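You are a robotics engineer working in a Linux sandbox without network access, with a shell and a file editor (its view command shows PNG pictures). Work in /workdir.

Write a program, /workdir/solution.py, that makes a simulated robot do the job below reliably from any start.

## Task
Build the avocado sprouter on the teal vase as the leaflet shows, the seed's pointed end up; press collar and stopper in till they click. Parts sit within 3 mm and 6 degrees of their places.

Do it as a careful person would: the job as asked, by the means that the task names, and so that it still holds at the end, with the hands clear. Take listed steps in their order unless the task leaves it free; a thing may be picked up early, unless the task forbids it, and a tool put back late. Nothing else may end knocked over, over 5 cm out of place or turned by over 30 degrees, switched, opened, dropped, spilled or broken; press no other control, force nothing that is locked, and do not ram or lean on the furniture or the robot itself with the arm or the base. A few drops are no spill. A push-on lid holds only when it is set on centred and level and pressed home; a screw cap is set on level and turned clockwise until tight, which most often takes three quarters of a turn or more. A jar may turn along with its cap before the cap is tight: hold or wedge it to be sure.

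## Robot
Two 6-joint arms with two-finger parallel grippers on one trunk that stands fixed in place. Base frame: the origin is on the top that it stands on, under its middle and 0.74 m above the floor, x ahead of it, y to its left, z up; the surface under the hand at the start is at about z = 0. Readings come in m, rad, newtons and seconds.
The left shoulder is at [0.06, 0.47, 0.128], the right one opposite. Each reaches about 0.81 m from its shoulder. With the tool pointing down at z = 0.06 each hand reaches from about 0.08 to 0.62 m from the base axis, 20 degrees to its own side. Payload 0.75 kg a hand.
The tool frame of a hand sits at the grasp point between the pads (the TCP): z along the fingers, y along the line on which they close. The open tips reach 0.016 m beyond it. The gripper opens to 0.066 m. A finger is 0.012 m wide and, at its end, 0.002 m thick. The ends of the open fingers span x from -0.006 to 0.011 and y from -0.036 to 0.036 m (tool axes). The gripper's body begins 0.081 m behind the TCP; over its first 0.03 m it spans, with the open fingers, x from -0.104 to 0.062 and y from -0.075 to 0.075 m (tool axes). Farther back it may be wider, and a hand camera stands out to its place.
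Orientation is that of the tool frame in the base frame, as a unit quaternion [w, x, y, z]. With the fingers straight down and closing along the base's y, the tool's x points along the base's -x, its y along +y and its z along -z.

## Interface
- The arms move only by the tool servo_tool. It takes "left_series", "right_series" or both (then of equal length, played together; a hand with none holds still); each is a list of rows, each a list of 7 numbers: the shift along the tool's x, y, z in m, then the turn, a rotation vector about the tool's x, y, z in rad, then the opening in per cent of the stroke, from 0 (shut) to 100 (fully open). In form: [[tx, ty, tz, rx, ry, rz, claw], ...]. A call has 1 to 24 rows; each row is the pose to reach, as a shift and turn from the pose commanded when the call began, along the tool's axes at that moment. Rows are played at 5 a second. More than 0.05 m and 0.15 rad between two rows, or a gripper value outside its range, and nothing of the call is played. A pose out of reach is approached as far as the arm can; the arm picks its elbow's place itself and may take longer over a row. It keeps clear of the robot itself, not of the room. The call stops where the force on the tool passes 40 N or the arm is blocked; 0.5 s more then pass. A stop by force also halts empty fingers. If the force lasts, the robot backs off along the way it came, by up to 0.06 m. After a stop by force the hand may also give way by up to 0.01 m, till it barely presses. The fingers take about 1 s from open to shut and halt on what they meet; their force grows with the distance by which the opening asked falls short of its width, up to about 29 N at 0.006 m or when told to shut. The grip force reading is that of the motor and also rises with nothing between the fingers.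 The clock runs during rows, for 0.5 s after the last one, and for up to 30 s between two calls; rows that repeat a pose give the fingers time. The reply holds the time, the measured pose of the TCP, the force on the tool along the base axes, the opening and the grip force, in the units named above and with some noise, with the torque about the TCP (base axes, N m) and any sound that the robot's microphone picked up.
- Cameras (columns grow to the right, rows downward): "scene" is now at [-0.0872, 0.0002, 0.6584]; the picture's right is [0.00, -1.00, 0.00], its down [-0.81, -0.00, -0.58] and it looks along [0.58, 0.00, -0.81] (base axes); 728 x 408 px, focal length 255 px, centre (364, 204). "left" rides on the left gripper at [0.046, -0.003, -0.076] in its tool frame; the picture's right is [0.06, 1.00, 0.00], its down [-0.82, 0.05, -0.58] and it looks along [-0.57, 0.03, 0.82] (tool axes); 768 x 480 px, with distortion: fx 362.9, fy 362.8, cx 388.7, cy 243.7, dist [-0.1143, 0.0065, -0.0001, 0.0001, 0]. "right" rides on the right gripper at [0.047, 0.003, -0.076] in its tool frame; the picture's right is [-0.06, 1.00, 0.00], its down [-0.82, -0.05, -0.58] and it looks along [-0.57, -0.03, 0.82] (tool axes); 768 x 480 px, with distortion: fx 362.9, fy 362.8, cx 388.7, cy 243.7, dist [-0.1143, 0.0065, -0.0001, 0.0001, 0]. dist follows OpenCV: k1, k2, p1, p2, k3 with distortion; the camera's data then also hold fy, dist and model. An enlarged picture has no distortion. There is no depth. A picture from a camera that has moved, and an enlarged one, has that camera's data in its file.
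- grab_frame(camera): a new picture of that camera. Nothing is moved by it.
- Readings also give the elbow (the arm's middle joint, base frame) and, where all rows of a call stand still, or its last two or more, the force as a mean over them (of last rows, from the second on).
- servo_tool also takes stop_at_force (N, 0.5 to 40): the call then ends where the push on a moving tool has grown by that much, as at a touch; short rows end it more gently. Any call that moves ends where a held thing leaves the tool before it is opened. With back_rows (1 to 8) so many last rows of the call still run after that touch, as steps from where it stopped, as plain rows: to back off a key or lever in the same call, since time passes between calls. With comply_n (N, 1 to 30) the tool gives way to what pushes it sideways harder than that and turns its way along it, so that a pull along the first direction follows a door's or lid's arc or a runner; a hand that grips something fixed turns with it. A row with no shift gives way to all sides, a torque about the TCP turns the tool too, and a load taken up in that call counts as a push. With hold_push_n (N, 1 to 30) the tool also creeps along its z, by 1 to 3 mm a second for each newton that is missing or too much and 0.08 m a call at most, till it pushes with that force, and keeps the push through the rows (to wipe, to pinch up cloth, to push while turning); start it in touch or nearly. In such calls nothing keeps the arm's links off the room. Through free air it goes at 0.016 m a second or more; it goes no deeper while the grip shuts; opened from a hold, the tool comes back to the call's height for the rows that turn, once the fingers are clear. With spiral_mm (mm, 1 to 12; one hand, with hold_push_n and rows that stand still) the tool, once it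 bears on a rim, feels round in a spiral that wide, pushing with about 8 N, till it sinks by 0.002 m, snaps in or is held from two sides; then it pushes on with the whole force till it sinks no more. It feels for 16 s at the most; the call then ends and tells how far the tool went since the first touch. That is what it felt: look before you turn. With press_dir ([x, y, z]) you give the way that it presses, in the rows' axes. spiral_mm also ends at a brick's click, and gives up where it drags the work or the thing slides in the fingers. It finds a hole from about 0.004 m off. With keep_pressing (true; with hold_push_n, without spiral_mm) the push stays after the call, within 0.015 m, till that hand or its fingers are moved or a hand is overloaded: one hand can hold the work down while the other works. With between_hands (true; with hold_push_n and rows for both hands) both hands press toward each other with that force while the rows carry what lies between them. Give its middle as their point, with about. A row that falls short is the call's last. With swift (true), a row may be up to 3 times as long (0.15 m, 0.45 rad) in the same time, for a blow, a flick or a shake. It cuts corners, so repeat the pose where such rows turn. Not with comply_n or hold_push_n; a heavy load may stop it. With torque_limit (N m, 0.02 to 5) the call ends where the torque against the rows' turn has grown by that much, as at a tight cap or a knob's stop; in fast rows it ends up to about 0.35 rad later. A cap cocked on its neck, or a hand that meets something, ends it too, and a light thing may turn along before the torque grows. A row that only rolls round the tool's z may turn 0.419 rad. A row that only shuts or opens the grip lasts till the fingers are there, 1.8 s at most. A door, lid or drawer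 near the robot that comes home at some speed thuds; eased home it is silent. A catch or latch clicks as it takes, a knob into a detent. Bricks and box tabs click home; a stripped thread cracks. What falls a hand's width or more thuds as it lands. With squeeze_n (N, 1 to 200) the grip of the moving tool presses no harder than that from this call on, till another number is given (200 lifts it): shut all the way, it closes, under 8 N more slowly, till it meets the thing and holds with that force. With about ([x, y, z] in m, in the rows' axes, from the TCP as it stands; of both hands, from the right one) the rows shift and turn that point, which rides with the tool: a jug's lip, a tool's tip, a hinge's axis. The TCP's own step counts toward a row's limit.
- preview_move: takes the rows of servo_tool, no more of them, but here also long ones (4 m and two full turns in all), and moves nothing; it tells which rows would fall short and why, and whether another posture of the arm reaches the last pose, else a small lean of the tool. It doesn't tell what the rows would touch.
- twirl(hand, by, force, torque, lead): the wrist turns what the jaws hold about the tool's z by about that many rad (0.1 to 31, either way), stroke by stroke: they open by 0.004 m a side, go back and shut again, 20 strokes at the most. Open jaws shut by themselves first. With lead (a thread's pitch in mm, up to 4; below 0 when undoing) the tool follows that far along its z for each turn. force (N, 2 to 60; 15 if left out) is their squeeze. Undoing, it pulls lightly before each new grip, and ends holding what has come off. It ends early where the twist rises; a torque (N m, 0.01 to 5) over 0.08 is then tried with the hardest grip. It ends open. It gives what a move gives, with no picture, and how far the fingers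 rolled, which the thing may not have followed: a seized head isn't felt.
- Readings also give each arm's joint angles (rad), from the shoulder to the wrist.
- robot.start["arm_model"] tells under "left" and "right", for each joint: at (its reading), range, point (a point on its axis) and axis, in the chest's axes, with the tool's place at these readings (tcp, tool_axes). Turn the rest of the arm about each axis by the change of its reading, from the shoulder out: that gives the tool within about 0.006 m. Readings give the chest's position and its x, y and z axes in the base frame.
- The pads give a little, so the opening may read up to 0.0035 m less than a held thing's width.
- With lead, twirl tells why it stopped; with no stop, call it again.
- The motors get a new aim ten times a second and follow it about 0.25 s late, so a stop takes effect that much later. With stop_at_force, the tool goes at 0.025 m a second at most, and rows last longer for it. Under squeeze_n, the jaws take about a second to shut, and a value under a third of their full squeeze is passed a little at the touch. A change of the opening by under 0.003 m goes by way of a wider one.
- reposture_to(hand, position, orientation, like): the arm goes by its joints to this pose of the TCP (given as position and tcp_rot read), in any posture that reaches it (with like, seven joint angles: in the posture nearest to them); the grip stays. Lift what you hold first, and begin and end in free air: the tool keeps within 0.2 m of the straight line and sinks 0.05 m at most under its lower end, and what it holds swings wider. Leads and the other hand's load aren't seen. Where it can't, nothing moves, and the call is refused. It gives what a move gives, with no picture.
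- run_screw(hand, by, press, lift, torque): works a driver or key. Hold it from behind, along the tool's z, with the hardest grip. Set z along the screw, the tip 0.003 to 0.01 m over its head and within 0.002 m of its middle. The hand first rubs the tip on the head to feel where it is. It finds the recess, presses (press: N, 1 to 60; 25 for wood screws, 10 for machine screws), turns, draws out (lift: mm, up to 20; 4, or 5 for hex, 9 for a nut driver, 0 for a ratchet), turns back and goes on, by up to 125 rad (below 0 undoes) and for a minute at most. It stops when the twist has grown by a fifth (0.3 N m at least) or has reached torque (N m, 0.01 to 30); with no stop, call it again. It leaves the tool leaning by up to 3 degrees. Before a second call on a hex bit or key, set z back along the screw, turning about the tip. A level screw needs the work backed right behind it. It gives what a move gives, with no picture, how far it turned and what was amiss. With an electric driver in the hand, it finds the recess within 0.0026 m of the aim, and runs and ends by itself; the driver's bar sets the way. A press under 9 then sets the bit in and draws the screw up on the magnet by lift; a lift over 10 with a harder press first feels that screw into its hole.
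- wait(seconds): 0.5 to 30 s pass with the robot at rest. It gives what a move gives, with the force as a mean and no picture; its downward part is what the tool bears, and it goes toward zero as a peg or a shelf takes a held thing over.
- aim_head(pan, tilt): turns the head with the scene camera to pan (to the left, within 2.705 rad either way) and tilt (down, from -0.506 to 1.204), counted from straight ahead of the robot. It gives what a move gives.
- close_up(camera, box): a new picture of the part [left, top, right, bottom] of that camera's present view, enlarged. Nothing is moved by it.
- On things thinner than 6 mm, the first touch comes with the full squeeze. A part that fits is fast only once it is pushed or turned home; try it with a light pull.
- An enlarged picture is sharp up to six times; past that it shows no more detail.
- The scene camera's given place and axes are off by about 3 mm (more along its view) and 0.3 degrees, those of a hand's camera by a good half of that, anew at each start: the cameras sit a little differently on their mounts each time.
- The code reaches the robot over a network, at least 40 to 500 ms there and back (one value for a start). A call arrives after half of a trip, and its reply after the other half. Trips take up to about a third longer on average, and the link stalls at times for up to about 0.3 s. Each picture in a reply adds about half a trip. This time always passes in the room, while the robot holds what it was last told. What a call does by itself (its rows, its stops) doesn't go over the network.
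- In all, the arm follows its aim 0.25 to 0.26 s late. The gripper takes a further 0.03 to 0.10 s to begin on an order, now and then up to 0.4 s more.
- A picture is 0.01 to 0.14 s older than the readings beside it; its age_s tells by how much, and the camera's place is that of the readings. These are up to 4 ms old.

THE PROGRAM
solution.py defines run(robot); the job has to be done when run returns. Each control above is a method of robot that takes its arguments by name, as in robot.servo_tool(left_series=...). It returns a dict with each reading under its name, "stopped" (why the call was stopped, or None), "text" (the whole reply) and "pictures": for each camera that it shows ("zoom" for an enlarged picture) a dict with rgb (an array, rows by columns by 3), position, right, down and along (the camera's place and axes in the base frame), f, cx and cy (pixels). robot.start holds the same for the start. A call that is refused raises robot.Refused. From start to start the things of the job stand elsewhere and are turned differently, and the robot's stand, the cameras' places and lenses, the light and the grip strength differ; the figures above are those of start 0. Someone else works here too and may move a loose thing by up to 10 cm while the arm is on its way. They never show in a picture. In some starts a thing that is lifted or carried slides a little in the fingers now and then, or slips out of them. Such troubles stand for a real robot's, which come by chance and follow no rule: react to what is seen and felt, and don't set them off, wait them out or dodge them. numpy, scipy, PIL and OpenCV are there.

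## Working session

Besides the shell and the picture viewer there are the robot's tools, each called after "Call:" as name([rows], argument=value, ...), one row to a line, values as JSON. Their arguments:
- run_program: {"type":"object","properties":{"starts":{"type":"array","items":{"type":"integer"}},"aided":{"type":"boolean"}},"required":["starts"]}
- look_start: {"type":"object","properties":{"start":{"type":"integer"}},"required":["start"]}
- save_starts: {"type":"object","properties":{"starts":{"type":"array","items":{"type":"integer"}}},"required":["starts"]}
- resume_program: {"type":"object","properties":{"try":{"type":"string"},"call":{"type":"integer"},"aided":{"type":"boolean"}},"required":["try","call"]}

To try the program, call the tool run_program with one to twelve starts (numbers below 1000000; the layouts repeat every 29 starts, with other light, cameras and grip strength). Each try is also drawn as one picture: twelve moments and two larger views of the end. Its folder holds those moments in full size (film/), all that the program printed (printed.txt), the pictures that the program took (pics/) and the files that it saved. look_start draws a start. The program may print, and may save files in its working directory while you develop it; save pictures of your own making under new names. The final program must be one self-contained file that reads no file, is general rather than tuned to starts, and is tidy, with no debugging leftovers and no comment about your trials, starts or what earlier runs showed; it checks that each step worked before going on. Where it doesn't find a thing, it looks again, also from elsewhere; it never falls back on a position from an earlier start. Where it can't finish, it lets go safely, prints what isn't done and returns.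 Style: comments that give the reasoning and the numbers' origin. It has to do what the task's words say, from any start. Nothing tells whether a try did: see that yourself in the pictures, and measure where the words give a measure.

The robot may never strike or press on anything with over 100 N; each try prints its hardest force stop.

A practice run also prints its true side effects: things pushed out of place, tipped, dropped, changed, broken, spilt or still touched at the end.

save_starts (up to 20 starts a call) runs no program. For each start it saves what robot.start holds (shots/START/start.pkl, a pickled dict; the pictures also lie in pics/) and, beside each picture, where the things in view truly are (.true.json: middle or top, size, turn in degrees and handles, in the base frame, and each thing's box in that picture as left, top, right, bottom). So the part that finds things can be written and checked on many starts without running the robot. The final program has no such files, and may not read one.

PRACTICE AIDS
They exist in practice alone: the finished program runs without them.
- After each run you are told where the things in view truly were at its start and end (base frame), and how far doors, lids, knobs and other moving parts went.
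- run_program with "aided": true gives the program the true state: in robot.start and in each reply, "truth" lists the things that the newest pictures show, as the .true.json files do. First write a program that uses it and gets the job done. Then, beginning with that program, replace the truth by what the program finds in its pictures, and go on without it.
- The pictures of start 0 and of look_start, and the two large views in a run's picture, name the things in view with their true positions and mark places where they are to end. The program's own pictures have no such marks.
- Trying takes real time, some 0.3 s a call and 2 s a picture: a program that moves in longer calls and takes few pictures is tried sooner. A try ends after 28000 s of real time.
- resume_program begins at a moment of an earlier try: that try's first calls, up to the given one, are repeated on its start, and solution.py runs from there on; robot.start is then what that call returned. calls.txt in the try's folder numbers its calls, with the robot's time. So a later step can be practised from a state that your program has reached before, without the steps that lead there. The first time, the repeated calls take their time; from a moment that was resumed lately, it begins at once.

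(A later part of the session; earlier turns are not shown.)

```bash
cd /workdir && cat src/80_scout.py src/85_plan.py
```

```text
# ------------------------------------------------------------------ looking round

# Reach, height, yaw off the arm's line and pitch for calibration, and the least turn of the
# waist outwards. They set each joint well apart and keep the camera steeply over the grain.
CALIBRATION_POSES = ((0.30, 0.16, 0, -25, -15), (0.26, 0.14, 20, -25, -85),
                     (0.34, 0.19, -60, -20, -85), (0.44, 0.12, 55, -10, -85),
                     (0.52, 0.10, 0, 12, -85))
# Reach and turn of the waist from which a hand sees what the head cannot.
LOOKOUTS = ((0.30, -80), (0.44, -60), (0.44, -35), (0.34, -5))
RESTING_AXES = [UP, -UP, *heading(np.arange(12) * np.pi / 6)]
# The ways in which a part that has not gone into its seat may lean.
LEANINGS = np.r_[[0 * UP], *(heading(np.arange(6) * np.pi / 3) * a * DEG for a in (11, 22))]


class Scout:
    """Keeps the room's picture of the table up to date."""

    def __init__(self, link):
        self.link = link
        self.arms = [Arm(link, "left"), Arm(link, "right")]
        self.room = Room(self.arms)
        self.calibration = Calibration(self.arms)
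        self.overview = None

    def go(self, arm, goal, wary=False):
        """Move to the true joints goal; a wary arm looks again before it comes down."""
        arm.bend()
        across, down, speed = self.room.route(arm, goal)
        if wary:
            arm.follow(across, speed)
            self.confirm(arm)
            arm.follow(down, speed / 2)
        else:
            arm.follow(np.r_[across, down], speed)

    def park(self, arm):
        if np.abs(arm.joints - PARKED).max() > 0.15:
            self.go(arm, PARKED)

    def zoom(self, points):
        """The head's enlarged picture of these points."""
        pixels = self.overview.project(np.array(points))
        low = np.clip(pixels.min(0), 0, self.overview.size - 20)
        high = np.clip(pixels.max(0), low + 20, self.overview.size)
        return self.calibration.correct(self.link.picture("scene", [*low, *high]))

    def zoom_on(self, *bodies):
        points = np.concatenate([body.surface() for body in bodies])
        margin = self.overview.R @ [0.045, 0.045, 0]
        return self.zoom(np.r_[points - margin, points + margin])

    def confirm(self, arm=None):
        """Make sure that all that the head or this hand can see is still where it was."""
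        room = self.room
        things = [room.pile()] + [body for shape, body in room.bodies.items()
                                  if shape in PARTS and shape not in room.built]
        view = self.zoom_on(*things)
        cameras = [(view, self.zoom_on)]
        if arm is not None:
            points, radii = room.balls(arm, arm.joints, arm.width, arm.load)
            for point, pixel, radius in zip(points, view.project(points), radii + 15 * MM):
                cv2.circle(view.open, np.int32(np.clip(pixel, -9999, 9999)),
                           int(radius * view.scale(point)), 0, -1)
            cameras.append((arm.look(), arm.look_at))
        for thing in things:
            others, scores = [other for other in things if other is not thing], []
            for view, enlarge in cameras:
                if view.shows(thing.surface()).mean() > 0.9 and max(scores, default=0) < FOUND:
                    scores.append(fit(thing, [view], 2 * MM, DEG, others=others).score)
                    log("  confirm", thing.shape.name, enlarge.__name__, round(scores[-1], 2))  # DEBUG
                    if scores[-1] < FOUND:
                        scores.append(refit(thing, [enlarge(thing)], MM, DEG, [0 * UP], others).score)
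            if max(scores, default=1) < FOUND:
                for view, enlarge in cameras:  # DEBUG
                    show(view, things, "gone_" + enlarge.__name__)  # DEBUG
                raise Setback(f"the {thing.shape.name} is no longer where it was")

    def recognise(self, shape, middle, view, reach):
        """How a loose part lies near this point: the way of resting that fits the view best."""
        others, pixel = self.room.near(shape, middle), view.project(middle)
        guesses = [resting(shape, view, pixel, self.room, axis)
                   for axis in (RESTING_AXES if shape in PARTS else [UP])]
        guesses = slide(guesses, view, reach, others)
        guesses[2:] = sorted(guesses[2:], key=score_of)[-3:]
        found = []
        for guess in guesses:
            # A part may stand a few degrees aslant, with its rim on the tray's.
            lean = [3, 3, 0] if abs(guess.axis[2]) > 0.5 else [4, 4, 10]
            found.append(fit(guess, [view], np.array([2, 2, 0.7]) * MM, np.array(lean) * DEG,
                             others=others))
        log("   ", shape.name, [round(b.score, 2) for b in found])  # DEBUG
        return max(found, key=lambda body: body.score + 0.05 * (body.axis[2] > 0.5))

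    def on_pile(self, shape, view):
        """How the part sits at its seat, going by this view."""
        seat = self.room.seat(shape)
        return refit(seat, [view], 1.5 * MM, 2 * DEG, LEANINGS, self.room.near(shape, seat.p))

    def take_stock(self, view):
        """Note which parts are on the vase still, and whether the next one is perched there."""
        room = self.room
        while room.built and self.on_pile(room.built[-1], view).score < 0.7 * FOUND:
            del room.bodies[room.built.pop()]
        for shape in PARTS[len(room.built):][:1]:
            body = self.on_pile(shape, view)
            log("  perched?", shape.name, round(body.score, 2))  # DEBUG
            if body.score > 1.4 * FOUND:  # the pile's own edges flatter the score
                room.enter(body)

    def search(self, plan, enlarge):
        """Look in a plan for all that is not found yet; enlarge gives a closer picture."""
        room = self.room
        # Each thing that is found is left out of the search for the fainter ones after it.
        for shape in (VASE, CRADLE, STOPPER, SEED, DOME, COLLAR):
            for pixel in () if shape in room.bodies else spots(plan, shape, room):
                forms = [Pile(room.built), VASE] if shape is VASE and room.built else [shape]
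                guess = resting(forms[0], plan, pixel, room)
                view = enlarge(guess)
                body = max((self.recognise(form, guess.middle, view, 25 * MM) for form in forms),
                           key=score_of)
                show(view, [body], "find")  # DEBUG
                if body.score > FOUND:
                    log("  found", shape.name, np.round(body.axis, 2), truth(body))  # DEBUG
                    room.enter(body)
                    if shape is VASE:
                        room.enter(room.pile())
                        self.take_stock(view)
                    break

    def survey(self):
        """Find the leaflet, the tray, the vase and the loose parts with the head."""
        room = self.room
        plan = stitch([self.zoom([[x, y, 0] for x in xs for y in ys])
                       for xs in ((-0.09, 0.22), (0.2, 0.7)) for ys in ((-0.64, -0.28), (-0.3, 0.12), (0.1, 0.54))])
        # Between the two arms' feet most of what the head sees is table.
        middle = level_grid([0.05, -0.3], (30, 65), 10 * MM).reshape(-1, 3)
        plan.wood = self.calibration.wood["scene"] = wood_tint(plan, middle)
        room.bodies = {}
        room.leaflet = find_leaflet(plan, off_robot(plan, self.arms))
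        room.tray = find_tray(plan, open_table(plan, room))
        self.search(plan, self.zoom_on)
        return plan

    def look_round(self):
        """Let the hands look from other sides for whatever the head has not found."""
        room = self.room
        for arm in self.arms[::-1]:
            for reach, waist in LOOKOUTS:
                bearing = np.sign(arm.shoulder[1]) * waist * DEG
                q = arm.inverse(arm.shoulder * [1, 1, 0] + heading(bearing) * reach + 0.2 * UP,
                                hand_axes(bearing, -12 * DEG))
                if len(room.bodies) <= len(PARTS) and not arm.load and room.admits(arm, q, 0.03):
                    arm.opening = STROKE
                    self.go(arm, q)
                    plan = stitch([arm.look()])
                    plan.wood = self.calibration.wood[arm.side]
                    self.search(plan, arm.look_at)
            self.park(arm)

    def over_grain(self, arm, reach, height, yaw, pitch, waist):
        """The joints for a calibration pose, with the waist turned to where it sees bare wood."""
        bearings = np.sign(arm.shoulder[1]) * np.arange(waist, 11, 5) * DEG
        postures = arm.inverse(arm.shoulder * [1, 1, 0] + heading(bearings) * reach + height * UP,
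                               hand_axes(bearings + yaw * DEG, pitch * DEG))
        postures = postures[self.room.admits(arm, postures, 0.04)]
        view, bare, wood = arm.mask_fingers(arm.lens), self.calibration.bare, []
        for view.p, view.R in zip(*arm.camera(arm.read_joints(postures))):
            wood.append(np.sum(view.shows(bare) & (length(bare - view.p) < 1.4 * view.p[2])))
        # The first bearings lead over the middle of the table, where the work is.
        return postures[np.argmax(np.array(wood) >= 0.7 * max(wood))] if wood else None

    def calibrate(self, arm):
        """Show the hand's camera the grain from several postures, if need be again from higher."""
        sighted = arm.sight_fingers()
        for rise, enough in ((0.0, 5), (0.06, 4)):
            for reach, height, *angles in CALIBRATION_POSES:
                q = self.over_grain(arm, reach, height + rise, *angles)
                if q is not None and self.calibration.learnt(arm) < enough:
                    self.go(arm, q)
                    sighted = sighted or arm.sight_fingers()
                    self.calibration.learn(arm, arm.look())
        self.park(arm)
        arm.calibrated = self.calibration.learnt(arm) >= 3

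    def begin(self):
        for arm in self.arms:
            arm.bend()
            arm.follow([arm.joints + [0, -0.3, 0, 0, 0, 0], PARKED])
        self.link.call("aim_head", pan=0.0, tilt=1.1)
        self.overview = self.link.picture("scene")
        room, plan = self.room, self.survey()
        # The table top ends about 4 cm short of the right wall.
        self.calibration.chart(plan, open_table(plan, room) & (plan.cells[..., 1] > WALL_RIGHT + 0.06)
                               & (room.beyond_tray(plan.cells) > 15 * MM))
        for arm in self.arms:
            self.calibrate(arm)
        for place in [body.p for body in room.bodies.values()] + \
                [thing[0] for thing in (room.tray, room.leaflet) if thing]:
            place += self.calibration.drift(place)
        self.look_round()


# ------------------------------------------------------------------ choosing grips

YAWS = np.arange(24) * np.pi / 12
PITCHES = np.arange(-50, 56, 7.5) * DEG
ROLLS = np.arange(-45, 46, 15) * DEG
BEST_PITCH = 10 * DEG  # the camera sees down on the work, and a little under the held part

Move = namedtuple("Move", "cost arm R load target")


def jaws_for(shape):
    return min(STROKE, 2 * shape.radius + 16 * MM)


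def held(shape, axis):
    """The part between the pads, with this axis in the tool frame."""
    height = TIP_HEIGHTS[shape] + ((PAD - FINGER[:2]) @ axis).max()
    return Body(shape, PAD - axis * height, axis)


def grip_place(body, R):
    """Where the TCP goes to take the body with the tool's axes R."""
    return body.p - R @ held(body.shape, R.T @ body.axis).p


def standoff(shape):
    """How far back along the fingers the hand is clear of a part."""
    return max(35 * MM, shape.height - TIP_HEIGHTS[shape] + 12 * MM)


def lift_over(room, target):
    """How high over its target a part's foot is clear of all that it goes into or over."""
    tops = [body.at(body.shape.height)[2] for body in room.bodies.values()
            if body.shape is not target.shape and length((body.p - target.p)[:2]) < 15 * MM]
    return max(tops, default=target.p[2]) - target.p[2]


def strain(room, arm, p, R, shape, away):
    """What each hand pose costs, together with the pose that lies away from it."""
    cost = 0
    for place in (p, p + away):
        q = arm.inverse(place, R)
        gaps, leeway = room.ball_gaps(arm, q, jaws_for(shape), skip=[shape]), arm.leeway(q)
        crowding = (np.maximum(1 - gaps / (15 * MM), 0) ** 2).sum(-1)
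        cost = cost + np.where((gaps.min(-1) > 0.4 * MM) & (leeway > 0.05),
                               0.1 * crowding + 0.05 / np.maximum(leeway, 0.05)
                               + 0.2 * q[..., 3] ** 2 + 0.04 * q[..., 5] ** 2, np.inf)
    return cost


def best_setting(room, arm, load, target):
    """Cost and tool axes of the best way to set a held part at the target."""
    R = hand_axes(0.0, 0.0)
    R = swing(R @ load.axis, target.axis if target.axis[2] > 0.5
              else unit(R @ load.axis * [1, 1, 0])) @ R
    pitch = np.arctan2(R[0, 2], -R[2, 2])
    R = about_z(YAWS) @ R
    costs = strain(room, arm, target.middle - R @ load.middle, R, load.shape,
                   UP * (lift_over(room, target) + 20 * MM))
    return costs.min() + 2 * (pitch - BEST_PITCH) ** 2, R[np.argmin(costs)]


def grips(room, arm, body):
    """Cost and tool axes of the best grip for each way that the part can sit in the hand."""
    bearing = np.arctan2(body.axis[1], body.axis[0])
    # The fingers close across the part's axis, and the hand may stand anywhere round that.
    yaws, spins = [0.0], about_z(YAWS)
    if abs(body.axis[2]) < 0.7:
        yaws, spins = [bearing, bearing + np.pi], turn(np.outer(ROLLS, body.axis))
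    for yaw in yaws:
        for pitch in PITCHES:
            R = spins @ hand_axes(yaw, pitch)
            places = np.array([grip_place(body, axes) for axes in R])
            costs = strain(room, arm, places, R, body.shape, -R[..., 2] * standoff(body.shape))
            if np.isfinite(costs.min()):
                yield costs.min(), R[np.argmin(costs)]


def free_spots(room, shape):
    """A few clear places on the table that both hands reach, the roomiest first."""
    spots = level_grid([0.1, -0.2], (16, 18), 0.02).reshape(-1, 3)
    spots = spots[room.beyond_tray(spots) > shape.radius + 15 * MM]
    # The gripper is some 4 cm wider at the height of the vase than a part is at its foot.
    space = np.minimum(room.gaps(spots + 0.02 * UP, [shape]),
                       room.gaps(spots + 0.1 * UP, [shape]) - 0.04)
    reach = np.max([length((spots - arm.shoulder)[:, :2]) for arm in room.arms], 0)
    worth = np.where(space > shape.radius + 8 * MM, np.minimum(space, 0.08) - 0.5 * reach, -9)
    for _ in range(4):
        if worth.max() > -9:
            spot = spots[np.argmax(worth)]
            worth[length(spots - spot) < 0.07] = -9
            yield spot


def holds_on(room, body):
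    """The ways to take a loose part, as moves that have no target yet."""
    return [Move(cost, arm, R, held(body.shape, R.T @ body.axis), None)
            for arm in room.arms if arm.calibrated for cost, R in grips(room, arm, body)]


def plan_move(room, holds, seat):
    """The best move of a part with one of these holds: to its seat or, where none serves for
    that, to a spot on the table from which one does, righting the part on the way."""

    def best(moves):
        return min(moves, key=lambda move: move.cost, default=Move(np.inf, *[None] * 4))

    def towards(target, choices, extra=0.0):
        return best(hold._replace(target=target, cost=hold.cost + extra
                                  + best_setting(room, hold.arm, hold.load, target)[0])
                    for hold in choices)

    moves = [towards(seat, holds)] if seat else []
    log("  direct", round(best(moves).cost, 2))  # DEBUG
    if holds and best(moves).cost > 4.5:  # two easy moves cost about that much together
        shape = holds[0].load.shape
        for spot in free_spots(room, shape):
            stand = Body(shape, spot)
            onward = towards(seat, holds_on(room, stand)).cost if seat else 0
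            # No grip gives half a turn, so a part on its head is first laid on its side.
            side = Body(shape, spot + [-shape.height / 2, 0, shape.radius], [1, 0, 0])
            moves += [towards(stand, holds, onward), towards(side, holds, 12)]
    if not np.isfinite(best(moves).cost):
        raise Setback("no hold serves for the next part where it is")
    return best(moves)
```

```bash
cd /workdir && cat src/30_fit.py src/60_room.py dev/tail.py
```

```text
# ------------------------------------------------------------------ fitting parts to pictures

FOUND = 0.45  # a part's score is 0.6 to 1 where it is, and under 0.3 on the bare table


def score_of(body):
    return body.score


def edge_pixels(view, points, across):
    """Where edge points show, and the way that their edges run in the picture."""
    pixels = view.project(points)
    ahead = view.project(points + 1e-4 * np.cross(across, unit(view.p - points)))
    return pixels, unit(ahead - pixels)


def slide(bodies, view, reach, others=(), plane=LEVEL):
    """Each body moved in a plane, by up to reach, to where most of its edges meet one that
    runs the same way. This is good to a millimetre or two, which is near enough for fit."""
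    shrink = min(1.0, 1.3 / (view.scale(bodies[0].middle) * MM))
    small, usable = (cv2.resize(image, None, fx=shrink, fy=shrink, interpolation=cv2.INTER_AREA)
                     for image in (view.log, view.open))
    down, right = np.gradient(blur(small, 0.6), axis=(0, 1))
    # Squared as complex numbers, slopes are the same whichever side of the edge is brighter.
    ways = ((down - 1j * right) ** 2).sum(2) * (cv2.erode(usable, disc(2)) > 0.99)
    # An edge counts by how it stands out from the slopes beside it, so a soft shadow's hardly does.
    steep = np.abs(ways)
    ways *= np.clip(steep / (blur(steep, 1.5) + 1e-9) - 0.8, 0, 1) / (steep + 0.04 ** 2)
    field = blur(np.dstack([ways.real, ways.imag]).astype(np.float32), 1.3)
    count = 2 * int(reach / (1.3 * MM)) + 1
    shifts = level_grid([-reach, -reach], (count, count), 2 * reach / (count - 1))
    shifts = shifts.reshape(-1, 3)[:, :2] @ plane
    moved = []
    for body in bodies:
        points, across = (part[::2] for part in body.edges(view, others))
        if len(points) > 8:
            along = (edge_pixels(view, points, across)[1] @ [1, 1j]) ** 2
            found = sample(field, (view.project(points + shifts[:, None]) + 0.5) * shrink - 0.5)
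            match = (found[..., 0] @ along.real + found[..., 1] @ along.imag) / len(points)
            body = Body(body.shape, body.p + shifts[np.argmax(match)], body.axis, match.max())
        moved.append(body)
    return moved


def edge_offsets(view, points, across, reach):
    """How far (m) across each edge point the picture's nearest good edge lies, and its weight."""
    pixels, along = edge_pixels(view, points, across)
    normal = along[:, ::-1] * [1, -1]
    gain = ((view.project(points + 1e-4 * across) - pixels) * normal).sum(1) / 1e-4
    spread = np.maximum(reach * np.abs(gain), 0.8)
    half = int(np.clip(2.2 * np.median(spread), 14, 45)) + 5
    steps = np.arange(-half, half + 1)
    line = pixels[:, None] + steps[:, None] * normal[:, None]
    run = int(np.clip(np.median(np.abs(gain)) * MM, 2, 4))  # about a millimetre either way
    colour = np.mean([sample(view.log, line + k * along[:, None]) for k in range(-run, run + 1)], 0)
    # The wider slope is taken off, so that soft shadows and wood grain count for little.
    kernel = np.array([[0.15, 0.2, -0.35, -0.55, 0, 0.55, 0.35, -0.2, -0.15]], np.float32)
    strength = length(cv2.filter2D(colour, -1, kernel))
    usable = cv2.erode(sample(view.open, line), np.ones((1, 9), np.uint8)) > 0.99
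    before, here, after = strength[:, 3:-5], strength[:, 4:-4], strength[:, 5:-3]
    # The kernel rings beside a strong edge; only the strongest answer within 4 px is a peak.
    highest = cv2.dilate(strength, np.ones((1, 9), np.uint8))[:, 4:-4]
    peak = (here >= before) & (here > after) & (here > 0.55 * highest) & usable[:, 4:-4]
    noise = np.percentile(here, 30) + 0.002
    clear = here ** 4 / (here ** 4 + (3.5 * noise) ** 4)
    worth = peak * clear * np.exp(-0.5 * (steps[4:-4] / spread[:, None]) ** 2)
    best = np.arange(len(points)), np.argmax(worth * here ** 0.3, 1)
    bend = np.minimum(before[best] + after[best] - 2 * here[best], -1e-6)
    offset = steps[4:-4][best[1]] + np.clip((before[best] - after[best]) / (2 * bend), -1, 1)
    return offset / gain, peak[best] * clear[best]


def fit(guess, views, shift, lean, reach=2.5 * MM, others=()):
    """Pull a body onto its edges in the views. shift (m) and lean (rad) tell how far the
    guess may be off along and about the base axes; as matrices, along their columns."""
    slack = np.zeros((6, 6))
    for block, given in ((slice(0, 3), shift), (slice(3, 6), lean)):
        slack[block, block] = given if np.ndim(given) == 2 else np.eye(3) * given
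    body, state = Body(guess.shape, guess.p, guess.axis), np.zeros(6)
    for window in np.geomspace(reach, 0.3 * MM, 6):
        rows, misses, weights, widths = [], [], [], []
        for view in views:
            points, across = body.edges(view, others)
            if len(points) < 8:
                continue
            miss, weight = edge_offsets(view, points, across, window)
            rows.append(np.c_[across, np.cross(points - body.middle, across)] @ slack)
            misses.append(miss)
            weights.append(weight)
            widths.append(np.full(len(miss), max(window / 2, 0.7 / view.scale(body.middle))))
        if not rows:
            return body
        rows, misses, weights, widths = map(np.concatenate, (rows, misses, weights, widths))
        step = np.zeros(6)
        for _ in range(5):
            trust = weights / (1 + ((misses - rows @ step) / widths) ** 2)
            # Neighbouring points err together, so about nine of them count as one.
            weighted = rows.T * trust / (3 * widths) ** 2
            step = np.linalg.solve(weighted @ rows + np.eye(6), weighted @ misses - state)
        state += step
        change = slack @ state
        axis = turn(change[3:]) @ guess.axis
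        score = np.mean(weights * (np.abs(misses - rows @ step) < 1.6 * widths))
        body = Body(guess.shape, guess.middle + change[:3] - axis * guess.shape.height / 2,
                    axis, score)
    return body


def refit(guess, views, shift, lean, tips, others=(), plane=LEVEL):
    """Like fit, but the part may also have slid in a plane and tipped by one of the rotation
    vectors tips. That is believed only where it fits clearly better."""
    found = fit(guess, views, shift, lean, others=others)
    tipped = [Body(guess.shape, guess.middle - axis * guess.shape.height / 2, axis)
              for axis in turn(tips) @ guess.axis]
    tipped = sorted(slide(tipped, views[0], 12 * MM, others, plane), key=score_of)[-3:]
    rival = max((fit(body, views, 2.5 * shift, 2.5 * lean, others=others) for body in tipped),
                key=score_of)
    log("      refit", round(found.score, 2), round(rival.score, 2))  # DEBUG
    return rival if rival.score > found.score + 0.07 else found


# ------------------------------------------------------------------ keeping clear

TRAY_HALF = np.array([90, 120]) * MM
TRAY_FLOOR, TRAY_RIM, TRAY_WALL = 5 * MM, 14.5 * MM, 8 * MM
LEAFLET_WIDTH, LEAFLET_DEPTH, LEAFLET_TOP, LEAFLET_SLOPE = 0.42, 0.2, 0.265, 60 * DEG
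WALL_AHEAD, WALL_RIGHT = 0.61, -0.625  # the table stands in a corner of the room
# Joints with the hand high over the arm's own side of the table, out of the head's view.
PARKED = np.array([0, -0.45, 1.55, 0, 1.7, 0])
STRAY = 0.1  # how far someone else may move a loose thing
POLE_FOOT, ARM_FOOT = 0.055, 0.11
POLE = np.array([[0, 0, 0], [-0.13, 0, 0.65]])  # the mast that carries the head
# Balls (x, y, z, radius in mm) round the gripper's rail, its camera, the bracket opposite
# and its motor, in the tool frame; read off pictures of the hand.
GRIPPER = np.array(
    [(x, y, -92, 17) for x in (-20, -2, 16) for y in range(-62, 63, 25)]
    + [(51, 0, -84, 14), (-80, 0, -122, 33), (-45, 0, -135, 18)]
    + [(0, 0, z, 36) for z in (-130, -165, -200)]) * MM


def box_gap(local, half):
    """Signed distance to a box about the origin, in any number of dimensions."""
    beyond = np.abs(local) - half
    return length(np.maximum(beyond, 0)) + np.minimum(beyond.max(-1), 0)


def drum_gap(points, foot, axis, radius, height):
    along = (points - foot) @ axis
    out = length(points - foot - along[..., None] * axis)
    return box_gap(np.stack([out, along - height / 2], -1), [radius, height / 2])


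def rod_gap(points, start, end, radius):
    share = np.clip((points - start) @ (end - start) / length(end - start) ** 2, 0, 1)
    return length(points - start - share[..., None] * (end - start)) - radius


def finger_balls(opening):
    """Points along the edges of both fingers, closest at the tips, and their carriages."""
    shares = np.array([0, 0.08, 0.17, 0.3, 0.45, 0.62, 0.8, 1])[:, None, None]
    points = (FINGER[:4] + shares * (FINGER[4:8] - FINGER[:4])).reshape(-1, 3)
    balls = np.r_[np.c_[points, np.zeros(len(points))],
                  np.array([(-10, 10, -65, 17), (15, 10, -65, 17)]) * MM] + [0, opening / 2, 0, 0]
    return np.r_[balls, balls * [1, -1, 1, 1]]


def body_balls(body):
    """Points round a body's foot, waist and top."""
    ring = heading(np.arange(8) * np.pi / 4) @ swing(UP, body.axis).T * body.shape.radius
    points = np.concatenate([ring + body.at(share * body.shape.height) for share in (0, 0.5, 1)])
    return np.c_[points, np.zeros(len(points))]


class Room:
    """What is known to stand on the table, and how near an arm comes to it."""

    def __init__(self, arms):
        self.arms = arms
        self.bodies = {}  # by shape; a held part is its arm's load instead
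        self.built = []  # the parts that are on the vase
        self.tray = None  # its middle and its axes
        self.leaflet = None  # the middle of its front edge and its axes

    def enter(self, body):
        """Note where a part is or, for a pile, all of its members."""
        if isinstance(body.shape, Pile):
            for shape, member in body.shape.members.items():
                self.bodies[shape] = Body(shape, body.at(member.p[2]))
        else:
            self.bodies[body.shape] = body

    def where(self, shape):
        if shape not in self.bodies:
            raise Setback(f"the {shape.name} was not found")
        return self.bodies[shape]

    def pile(self):
        return Body(Pile(self.built), self.where(VASE).p * [1, 1, 0])

    def seat(self, shape):
        """The part in its place."""
        support, height = SEATS[shape]
        return Body(shape, self.where(support).at(height))

    def near(self, shape, point):
        """The other things that could hide a part at this point."""
        return [body for body in self.bodies.values()
                if body.shape is not shape and length(body.middle - point) < 0.25]

    def beyond_tray(self, points):
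        if self.tray is None:
            return 1 + 0 * points[..., 2]
        return box_gap(((points - self.tray[0]) @ self.tray[1])[..., :2], TRAY_HALF)

    def floor(self, points):
        """The height of what a part at these points stands on."""
        return TRAY_FLOOR * (self.beyond_tray(points) < 0)

    def gaps(self, points, skip=(), stray=0.0):
        """Distance from points to the nearest thing other than the table and the arms' links."""
        gaps = [WALL_AHEAD - points[..., 0], points[..., 1] - WALL_RIGHT,
                drum_gap(points, POLE[0], UP, POLE_FOOT, 0.035), rod_gap(points, *POLE, 0.035)]
        for arm in self.arms:
            foot = arm.shoulder * [1, 1, 0]
            gaps += [drum_gap(points, foot, UP, ARM_FOOT, 0.012), drum_gap(points, foot, UP, 0.075, 0.15)]
        for shape, body in self.bodies.items():
            if shape not in skip:
                gaps += [drum_gap(points, body.at(low), body.axis, radius, high - low)
                         for radius, low, high in shape.drums]
            if stray:
                gaps.append(drum_gap(points, body.middle * [1, 1, 0], UP, shape.radius + stray,
                                     body.surface()[:, 2].max() - 15 * MM))
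        across_rim = np.stack([self.beyond_tray(points) + TRAY_WALL / 2, points[..., 2]], -1)
        gaps.append(box_gap(across_rim, [TRAY_WALL / 2, TRAY_RIM]))
        if self.leaflet is not None:
            local = (points - self.leaflet[0]) @ self.leaflet[1]
            gaps.append(np.maximum(
                local @ [-np.sin(LEAFLET_SLOPE), 0, np.cos(LEAFLET_SLOPE)],
                box_gap(local - [LEAFLET_DEPTH / 2, 0, 0],
                        [LEAFLET_DEPTH / 2, LEAFLET_WIDTH / 2, LEAFLET_TOP])))
        return np.min(gaps, 0)

    @staticmethod
    def balls(arm, q, opening, load=None):
        """For each row of true joints, the middles of balls that hold arm, hand and load,
        and their radii."""
        # The fingers are placed to a millimetre; the rest is given 6 mm more.
        in_hand = np.concatenate([finger_balls(opening), GRIPPER + [0, 0, 0, 6 * MM]]
                                 + ([body_balls(load)] if load else []))
        joints, _, tool = arm.frames(q)
        hand = joints[..., 3:, :] + in_hand[:, :3] @ np.swapaxes(tool, -1, -2)
        shares = np.linspace(0.2, 1, 6)[:, None]
        links = [joints[..., i:i + 1, :] * (1 - shares) + joints[..., i + 1:i + 2, :] * shares
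                 for i in (0, 1)]
        # The upper arm's lower half stands over its own foot and can meet nothing.
        # Its top is crooked, and the crook stands out behind the elbow.
        crook = arm.shoulder + (about_z(q[..., :1]) @ about_y(q[..., 1:2]))[..., 2] * arm.links[0]
        points = np.concatenate([hand, links[0][..., 3:, :], links[1], crook], -2)
        return points, np.r_[in_hand[:, 3], [0.045] * 9, 0.055]

    def ball_gaps(self, arm, q, opening, load=None, skip=(), stray=0.0):
        points, radii = self.balls(arm, q, opening, load)
        gaps = np.minimum(self.gaps(points, skip, stray), points[..., 2] - self.floor(points))
        for other in self.arms:
            if other is not arm:
                joints = other.frames(other.joints)[0]
                for start, end, radius in zip(joints, joints[1:], (0.05, 0.05, 0.11)):
                    gaps = np.minimum(gaps, rod_gap(points, start, end, radius))
        return gaps - radii

    def clearance(self, arm, q, stray=0.0):
        """The least gap round the arm and its hand as that now is."""
        return self.ball_gaps(arm, q, max(arm.opening, arm.width), arm.load, (), stray).min(-1)

    def admits(self, arm, q, margin):
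        return (arm.leeway(q) > 0) & (self.clearance(arm, q) > margin)

    def shafts(self, arm, q):
        """Clear ways straight up from q, of several lengths."""
        p, R = arm.forward(q)
        path = np.r_[[q], arm.inverse(p + np.outer(np.arange(1, 26) * 0.01, UP), R)]
        gaps, leeway = self.clearance(arm, path), arm.leeway(path)
        # Close to a thing or to a joint's end, a shaft only has to come no closer than its foot.
        clear = (gaps > min(gaps[0] - MM, 5 * MM)) & (leeway > min(leeway[0] - 0.01, 0))
        top = np.cumprod(clear).sum()
        return [path[:count] for count in np.unique(np.minimum([1, 3, 6, 10, 14, 19, 26], top))]

    def route(self, arm, goal):
        """The shortest clear way found to the true joints goal, and its speed. Its first leg
        goes straight up and across, if need be drawn in, and its second straight down."""
        ways, downs = [], self.shafts(arm, goal)
        for up in self.shafts(arm, arm.joints):
            for down in downs:
                a, b = up[-1], down[-1]
                high = [np.r_[q[0], PARKED[1:5], (a[5] + b[5]) / 2] for q in (a, b)]
                arches = [[(a + b) / 2 - [0, lift, 0, 0, 0, 0]] for lift in (0, 0.1, 0.25)]
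                for vias in (*arches, [np.mean(high, 0)], high):
                    ways.append((up, np.array([a, *vias, b]), down[::-1]))

        def effort(way):
            """The way's length; a load is best carried low, from where a fall does least harm."""
            p = arm.forward(np.r_[way[0][:1], way[1], way[2][-1:]])[0]
            return length(np.diff(p, axis=0)) @ (1 + bool(arm.load) * 10 * (p[1:, 2] + p[:-1, 2]))

        ways.sort(key=effort)
        # Where it can, the arm passes over all places that a thing may have been moved to.
        # At speed the soft joints cut corners by up to 2 cm.
        for stray, margin, speed in ((STRAY, 25 * MM, 0.15), (0, 25 * MM, 0.15), (0, 12 * MM, 0.06)):
            for up, across, down in ways:
                ends = self.clearance(arm, across[[0, -1]], stray)
                if ends.min() < 0:
                    continue
                path = between(across, 0.03)
                run = np.r_[0, np.cumsum(length(np.diff(arm.forward(path)[0], axis=0)))]
                ramps = np.minimum(ends[0] + 0.3 * run, ends[1] + 0.3 * (run[-1] - run))
                if (self.clearance(arm, path, stray) > np.minimum(margin, ramps - MM)).all():
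                    log("  route", arm.side, stray, margin, len(up), len(across), len(down))  # DEBUG
                    return np.r_[up, across], down, speed
        raise Setback(f"no clear way for the {arm.side} arm")


import pickle, time
CALLS=[0]; TRUTH={}; QUIET=[False]
TN={'vase':'sprouting vase','collar':'cork collar','cradle':'seed cradle','seed':'avocado seed','dome':'glass dome','stopper':'vent stopper'}
np.set_printoptions(suppress=True,linewidth=200)
def log(*a,**k):
    with open('log.txt','a') as f: print(*a,file=f,**k)
def note(*a):
    print(f'[{CALLS[0]}]',*a); log(f'[{CALLS[0]}]',*a)
def pack(v):
    if not isinstance(v,View): return v
    d={k:x for k,x in v.__dict__.items() if k not in('log','cells')}
    d['rgb']=np.uint8(v.rgb) if v.rgb.dtype==np.uint8 else np.float16(v.rgb); d['open']=np.uint8(v.open); return d
def keep(*a):
    with open('keep.pkl','ab') as f: pickle.dump([pack(x) for x in a],f)
class Spy:
    def __init__(self,r): self.r=r; self.start=r.start; self.Refused=r.Refused; keep('start',{k:v for k,v in r.start.items()})
    def __getattr__(self,n):
        def f(**k):
            CALLS[0]+=1; out=getattr(self.r,n)(**k)
            if out.get('pictures'): TRUTH.clear()
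            for t in out.get('truth',[]) or []: TRUTH[t['name']]=t
            if out.get('heard') or out.get('stopped'): note('   heard',out.get('heard'),'stopped',out.get('stopped'))
            if 'short' in out.get('text',''): note([l for l in out['text'].split('\n') if 'short' in l])
            return out
        return f
def truth(b):
    t=TRUTH.get(TN[b.shape.name]); me=f"mine {np.round(b.middle/MM,1)} {angle_between(b.axis,UP)/DEG:.1f}"
    return '| '+me if t is None else f"| true {t['centre']} tilt {t['tilt']} "+me
def show(v,bodies,tag):
    im=(255*(v.rgb[...,::-1]/255.)**.7).astype(np.uint8).copy()
    im[cv2.Canny(np.uint8(v.open*255),50,100)>0]=(255,0,255)
    for b in bodies:
        for u in v.project(b.edges(v)[0]): cv2.circle(im,tuple(int(x) for x in u*16),18,(0,255,0),-1,cv2.LINE_AA,4)
    cv2.imwrite(f'dbg_{CALLS[0]:03d}_{tag}.jpg',im)
import os
def snapshot(job):
    G={id(v):k for k,v in Job.__init__.__globals__.items() if isinstance(v,Shape) or isinstance(v,type) and v.__module__==Job.__module__}
    class P(pickle.Pickler):
        def persistent_id(s,o):
            if id(o) in G: return ('g',G[id(o)])
            if isinstance(o,Spy): return ('robot',0)
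            if isinstance(o,np.ndarray) and o.size>200000:
                n=f'big_{id(o)}.npy'
                if not os.path.exists(n): np.save(n,o)
                return ('f',n)
    with open(f'state_{CALLS[0]}.pkl','wb') as f: P(f).dump(job)
def restore(robot):
    d,c=open('/workdir/dev/resume.txt').read().split(); CALLS[0]=int(c)
    class U(pickle.Unpickler):
        def persistent_load(s,p): return Job.__init__.__globals__[p[1]] if p[0]=='g' else robot if p[0]=='robot' else np.load(f'/workdir/runs/{d}/{p[1]}')
    job=U(open(f'/workdir/runs/{d}/state_{c}.pkl','rb')).load()
    for a in job.arms: a.play([a.aim])
    return job
```

```bash
cd /workdir && cat src/70_survey.py; cat dev/x7.py dev/x9.py dev/pl.py dev/ed.py; ls dev
```

```text
# ------------------------------------------------------------------ finding things from above

# Lowest and highest tint of each thing against the wood's. Cork has the wood's own tint.
TINTS = {VASE: [(-9, -1.0), (-0.52, 0.2)], CRADLE: [(-0.2, 0.42), (0.2, 9)],
         SEED: [(0.11, -0.2), (0.42, 0.6)], DOME: [(-0.5, -0.45), (-0.18, -0.04)],
         STOPPER: [(0.46, -0.7), (9, 0.5)], "paper": [(-0.42, -0.75), (-0.12, -0.22)]}


def tinted(view, thing):
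    tint, bright = tints(view)
    low, high = TINTS[thing]
    mask = np.uint8(bright & ((tint - view.wood > low) & (tint - view.wood < high)).all(2))
    # Where two colours meet, a seam of two or three pixels has the tints in between.
    return cv2.morphologyEx(mask, cv2.MORPH_OPEN, disc(2)) > 0


def stitch(views):
    """Pictures from one eye as a single one that looks straight down, a pixel to the
    millimetre of table. In it every level circle or rectangle keeps its form."""
    cells, total, weight = level_grid(MAP_LOW, MAP_COUNT, MM), 0, 0
    for view in views:
        pixels = view.project(cells)
        inside = cv2.distanceTransform(np.uint8(view.open), cv2.DIST_L1, 3)
        share = sample(inside, pixels)[..., None] ** 2
        total, weight = total + share * sample(np.float32(view.rgb), pixels), weight + share
    eye = views[0].p
    row, column = (eye[:2] - MAP_LOW) / MM + 0.5
    plan = View({"rgb": total / np.maximum(weight, 1e-6), "position": eye, "right": [0, 1, 0],
                 "down": [1, 0, 0], "along": -UP, "f": eye[2] / MM, "cx": column, "cy": row})
    plan.open *= weight[..., 0] > 1
    plan.cells = cells
    return plan


def off_robot(plan, arms):
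    """The part of the plan that the mast and the parked arms leave free."""
    x, y = plan.cells[..., 0], plan.cells[..., 1]
    free = (plan.open > 0) & (x > -0.062) & (np.hypot(np.maximum(x, 0), y) > POLE_FOOT + 4 * MM)
    for arm in arms:
        inward = np.maximum((arm.shoulder[1] - y) * np.sign(arm.shoulder[1]), 0)
        free &= np.hypot(np.maximum(x - arm.shoulder[0], 0), inward) > ARM_FOOT + 5 * MM
    return free


def find_leaflet(plan, free):
    """The middle of the front edge of the largest sheet of paper, and the sheet's axes."""
    count, labels, stats, _ = cv2.connectedComponentsWithStats(
        np.uint8(grown(tinted(plan, "paper") & free, 4)))
    best = 1 + np.argmax(stats[1:, cv2.CC_STAT_AREA]) if count > 1 else 0
    if not best or stats[best, cv2.CC_STAT_AREA] < 12000:  # twice the dome's, which is as pale
        return None
    # Only what lies in long runs counts, so a dome in front of the sheet is not taken for it.
    points = plan.cells[::2, ::2][labels[::2, ::2] == best]
    best = (0, 0, 0)
    for angle in np.arange(-30, 30, 0.5) * DEG:
        counts = np.bincount(np.int32(points @ heading(angle) / (4 * MM)) + 100, minlength=9)
        jumps = counts[2:] - counts[:-2]
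        best = max(best, (jumps.max(), angle, (np.argmax(jumps) - 98.5) * 4 * MM))
    R = about_z(best[1])
    local = points @ R - [best[2], 0, 0]
    ends = np.percentile(local[(local[:, 0] > 0) & (local[:, 0] < 0.02), 1], [1, 99])
    return R @ [best[2] - 3 * MM, ends.mean(), 0], R


def open_table(plan, room):
    """The part of the plan that neither the robot nor any thing found so far covers."""
    free = off_robot(plan, room.arms) & (plan.cells[..., 0] < WALL_AHEAD) \
        & (plan.cells[..., 1] > WALL_RIGHT)
    outlines = [body.surface() for body in room.bodies.values()]
    if room.leaflet is not None:
        run = LEAFLET_TOP / np.tan(LEAFLET_SLOPE)
        corners = [(x, side * LEAFLET_WIDTH / 2, z) for x, z in ((0, 0), (run, LEAFLET_TOP))
                   for side in (-1.04, 1.04)]
        outlines.append(room.leaflet[0] + corners @ room.leaflet[1].T)
    for points in outlines:
        free &= ~grown(plan.covered(points), 6)
    return free


def find_tray(plan, free):
    """The rectangle of the tray's size that has the most edge along all four of its sides."""
    shade = cv2.resize(plan.log.mean(2), None, fx=0.5, fy=0.5, interpolation=cv2.INTER_AREA)
    slopes = np.dstack(np.gradient(shade)) * free[::2, ::2, None]
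    size, (tall, wide) = shade.shape[::-1], np.int32((TRAY_HALF - 2 * MM) / (2 * MM))
    best = (0.02, None)  # bare wood gives about half of this
    for angle in np.arange(-90, 90, 2.0):
        warp = cv2.getRotationMatrix2D((size[0] / 2, size[1] / 2), angle, 1)
        warp[1, 2] += (size[0] - size[1]) / 2
        turned = cv2.warpAffine(slopes, warp, (size[0],) * 2)[..., ::-1] @ np.float32(warp[:, :2].T)
        edges = np.minimum(np.abs(turned), 0.08)
        upright, level = cv2.blur(edges[..., 0], (3, 2 * tall)), cv2.blur(edges[..., 1], (2 * wide, 3))
        sides = [np.roll(upright, wide, 1), np.roll(upright, -wide, 1),
                 np.roll(level, tall, 0), np.roll(level, -tall, 0)]
        _, score, _, at = cv2.minMaxLoc(np.abs(np.prod(sides, 0)) ** 0.25)
        if score > best[0]:
            column, row = cv2.invertAffineTransform(warp) @ [*at, 1]
            middle = np.r_[MAP_LOW + (2 * np.array([row, column]) + 0.5) * MM, 0]
            best = (score, (middle, about_z(-angle * DEG)))
    log("tray", round(best[0], 3))  # DEBUG
    return best[1]


def resting(shape, view, pixel, room, axis=UP):
    """The part at rest with this axis and with its middle at this pixel."""
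    height = shape.height / 2 if abs(axis[2]) > 0.5 else shape.radius
    middle = on_plane(view.p, view.rays(pixel), height)
    middle = on_plane(view.p, view.rays(pixel), height + room.floor(middle))
    return Body(shape, middle - axis * shape.height / 2, axis)


def spots(plan, shape, room):
    """The pixels where the part's middle may be, the likeliest first."""
    free = open_table(plan, room)
    if shape in TINTS:
        evidence = np.float32(tinted(plan, shape) & free)
    else:
        # The collar is what has edges much sharper than the grain and is nothing else.
        free &= np.abs(room.beyond_tray(plan.cells) + 2 * MM) > 10 * MM
        slope = length(np.dstack(np.gradient(blur(plan.log.mean(2), 0.8))))
        evidence = np.float32(np.clip((slope - 0.02) / 0.03, 0, 1) * free)
    width = (int(1.6 * shape.radius / MM) | 1,) * 2
    for _ in range(3):
        _, share, _, pixel = cv2.minMaxLoc(cv2.blur(cv2.blur(evidence, width), width))
        log("  spot", shape.name, round(share, 2))  # DEBUG
        if share < 0.05:
            return
        yield pixel
        cv2.circle(evidence, pixel, width[0], 0, -1)
def wiggle(arm,shift,radius,turns,per=5):
    now=arm.joints; miss=arm.flexed(now,shift)-now
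    n=turns*per; k=np.arange(1,n+3); share=np.minimum(k/n,1)
    aims=arm.aim+np.outer(share,miss); aims[:,2]+=(np.sign(miss[2])*STICTION[2]-arm.wound[2])*np.minimum(k/2,1)
    L=length(arm.tip()-arm.frames(now)[0][2]); env=np.clip(np.minimum(k/2,(n+1-k)/2),0,1)
    aims[:,3]+=env*np.cos(k*2*np.pi/per)*(radius/L/np.sin(now[4])+STICTION[3])
    aims[:,4]+=env*np.sin(k*2*np.pi/per)*(radius/L+STICTION[4])
    arm.play(aims)
def run(robot):
    robot=Spy(robot); job=restore(robot); sc,room=job.scout,job.room
    arm,seat,R,depth=job.args; shape=seat.shape; res={}
    def st(): return f"{np.round((arm.tip()-seat.p)/MM,1)} {arm.force[2]}"
    def to(h,within,n=8):
        for i in range(n):
            miss=seat.at(h)-arm.tip()
            if length(miss[:2])<within+.08*MM*i and abs(miss[2])<1.2*MM: break
            arm.nudge(np.r_[(.7 if length(miss[:2])>1.5*MM else .5)*miss[:2],np.clip(miss[2]*.8,-3*MM,5*MM)],R)
    for i in range(36):
        mode=['plain','w0.8','w1.4'][i%3]
        to(depth+5*MM,1.5*MM)
        if i%3==0: seat=job.sight_seat(shape,[job.look_past_load(arm,seat)],3*MM)
        to(depth+2*MM,.6*MM); o=[st()]
        for k in range(4):
            miss=seat.p-arm.tip()
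            if -miss[2]<depth-3.5*MM or arm.force[2]>5.5: break
            if mode=='plain': arm.nudge(np.r_[.4*miss[:2],-(4 if k==0 else 2.5)*MM],R)
            else: wiggle(arm,np.r_[.4*miss[:2],-(4 if k==0 else 2.5)*MM],float(mode[1:])*MM,2)
            o.append(st())
        ok=(arm.tip()-seat.p)[2]<depth-3.5*MM; res.setdefault(mode,[]).append(int(ok)*len(o)-int(ok)); log('T',mode,ok,' | '.join(o))
    note(res)
def run(robot):
    robot=Spy(robot); job=restore(robot); sc,room=job.scout,job.room
    arm,seat,R,depth=job.args; rng=np.random.default_rng(0)
    p=job.aim_for(arm,seat,R)[0]+10*MM*UP; last={}
    n0=arm.note
    def nn(r): n0(r); last['w']=np.r_[r[arm.side+'_wrist_force'],r[arm.side+'_ft_torque']]
    arm.note=nn; cmd=[arm.aim.copy()]; p0=arm.play
    def pp(a): cmd[0]=cmd[0]+a[-1]-arm.aim; p0(a)
    arm.play=pp; Z=about_z(arm.joints[0])
    def rep(tag,goal,q0):
        pts,ax,_=arm.nominal.frames(arm.read); J=np.c_[np.cross(ax,pts[3]-pts[[0,0,1,2,2,2]]),ax]
        log('R',tag,np.round((arm.pose[0]-goal)@Z/MM,1),'dq',np.round((arm.read-q0)[[1,2,4]]*1e3,1),'lead',np.round((cmd[0]-arm.read)[[1,2,4]]*1e3,1),'wound',np.round(arm.wound[[1,2,4]]*1e3,1),'tau',np.round(-(J@last['w'])[[1,2,4]],2))
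    for h in (5,5,40,40,5,20):
        hp=p+UP*(depth+(5+h)*MM)
        q0=arm.read; arm.glide(hp+Z[:,0]*.012+.005*UP,R); arm.glide(hp,R); rep('up   ',hp,q0)
        e=arm.forward(arm.flexed(arm.inverse(p,R),UP*(depth+5*MM)))
        q0=arm.read; arm.glide(*e,.025); rep('glide',e[0],q0)
        q0=arm.read; arm.play([arm.aim]*3); rep('still',e[0],q0)
        for k in range(1,4):
            q0=arm.read; g=e[0]-k*2.5*MM*UP; arm.nudge(np.r_[.7*(g-arm.pose[0])[:2],-2.5*MM],R); rep('nudge',g,q0)
exec(open('/workdir/dev/lib.py').read())
def log(*a,**k): pass
class Rb: pass
rb=Rb(); rb.start=pickle.load(open('shots/3/start.pkl','rb'))
for s in map(int,sys.argv[1:]) if sys.argv[1:] else range(29):
    arms=[Arm(rb,'left'),Arm(rb,'right')]
    for a in arms: a.read=PARKED.copy(); a.calibrated=True
    room=Room(arms); L=layout(s); t0=time.time()
    for n,sh in NAMES.items():
        t=L[n]; ax=UP if t['tilt']<45 else -UP if t['tilt']>135 else heading(np.random.rand()*6.28)
        room.bodies[sh]=Body(sh,np.array(t['centre'])-ax*sh.height/2,ax)
    t=L['sprouter leaflet']; R=about_z((t['yaw']+90)*DEG); room.leaflet=(np.array(t['centre'])*[1,1,0]-R[:,0]*.1,R)
    out=[]
    for sh in PARTS:
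        for k in range(4):
            seat=room.seat(sh)
            try: m=plan_move(room,holds_on(room,room.bodies[sh]),seat)
            except Setback as e: out.append(sh.name+' FAIL'); break
            R2=best_setting(room,m.arm,m.load,m.target)[1]; q=m.arm.inverse(m.target.middle-R2@m.load.middle,R2); q0=m.arm.inverse(grip_place(room.bodies[sh],m.R),m.R)
            out.append(f"{sh.name[:3]}{'' if m.target is seat else '>tbl' if m.target.axis[2] else '>side'} {m.arm.side[0]} {m.cost:.1f} p{np.arcsin(R2[2,0])/-DEG:.0f} e{min(q[2],q0[2]):.2f} w{min(q[4],q0[4]):.2f}")
            tg=m.target
            if not tg.axis[2]:
                ax=best_setting(room,m.arm,m.load,tg)[1]@m.load.axis; tg=Body(sh,tg.middle-ax*sh.height/2,ax)
            room.bodies[sh]=tg
            if m.target is seat: break
        room.bodies[sh]=seat
    print(s,' | '.join(out),f'{time.time()-t0:.0f}s')
def sub(f,a,b):
    f='/workdir/src/'+f; s=open(f).read(); assert s.count(a)==1,(f,a,s.count(a)); open(f,'w').write(s.replace(a,b))
def cut(f,a,b,new):
    f='/workdir/src/'+f; s=open(f).read(); i=s.index(a); j=len(s) if b is None else s.index(b,i); open(f,'w').write(s[:i]+new+s[j:])
base0.py
c1.py
c2.py
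c3.py
c4.py
c5.py
c6.py
cal.py
dyn0.py
dyn1.py
e1.py
e2.py
e3.py
e4.py
e5.py
e6.py
e7.py
e8.py
e9.py
ed.py
f1.py
f2.py
f3.py
fit0.py
g1.py
g2.py
g3.py
kin0.py
l1.py
lib.py
loc0.py
mic.py
n1.py
n2.py
n3.py
p1.py
p2.py
pl.py
r1.py
resume.txt
s1.py
s2.py
src_v1
t1.py
t2.py
t3.py
t4.py
t5.py
tail.py
x1.py
x1a.py
x2.py
x3.py
x4.py
x5.py
x6.py
x7.py
x8.py
x9.py
```

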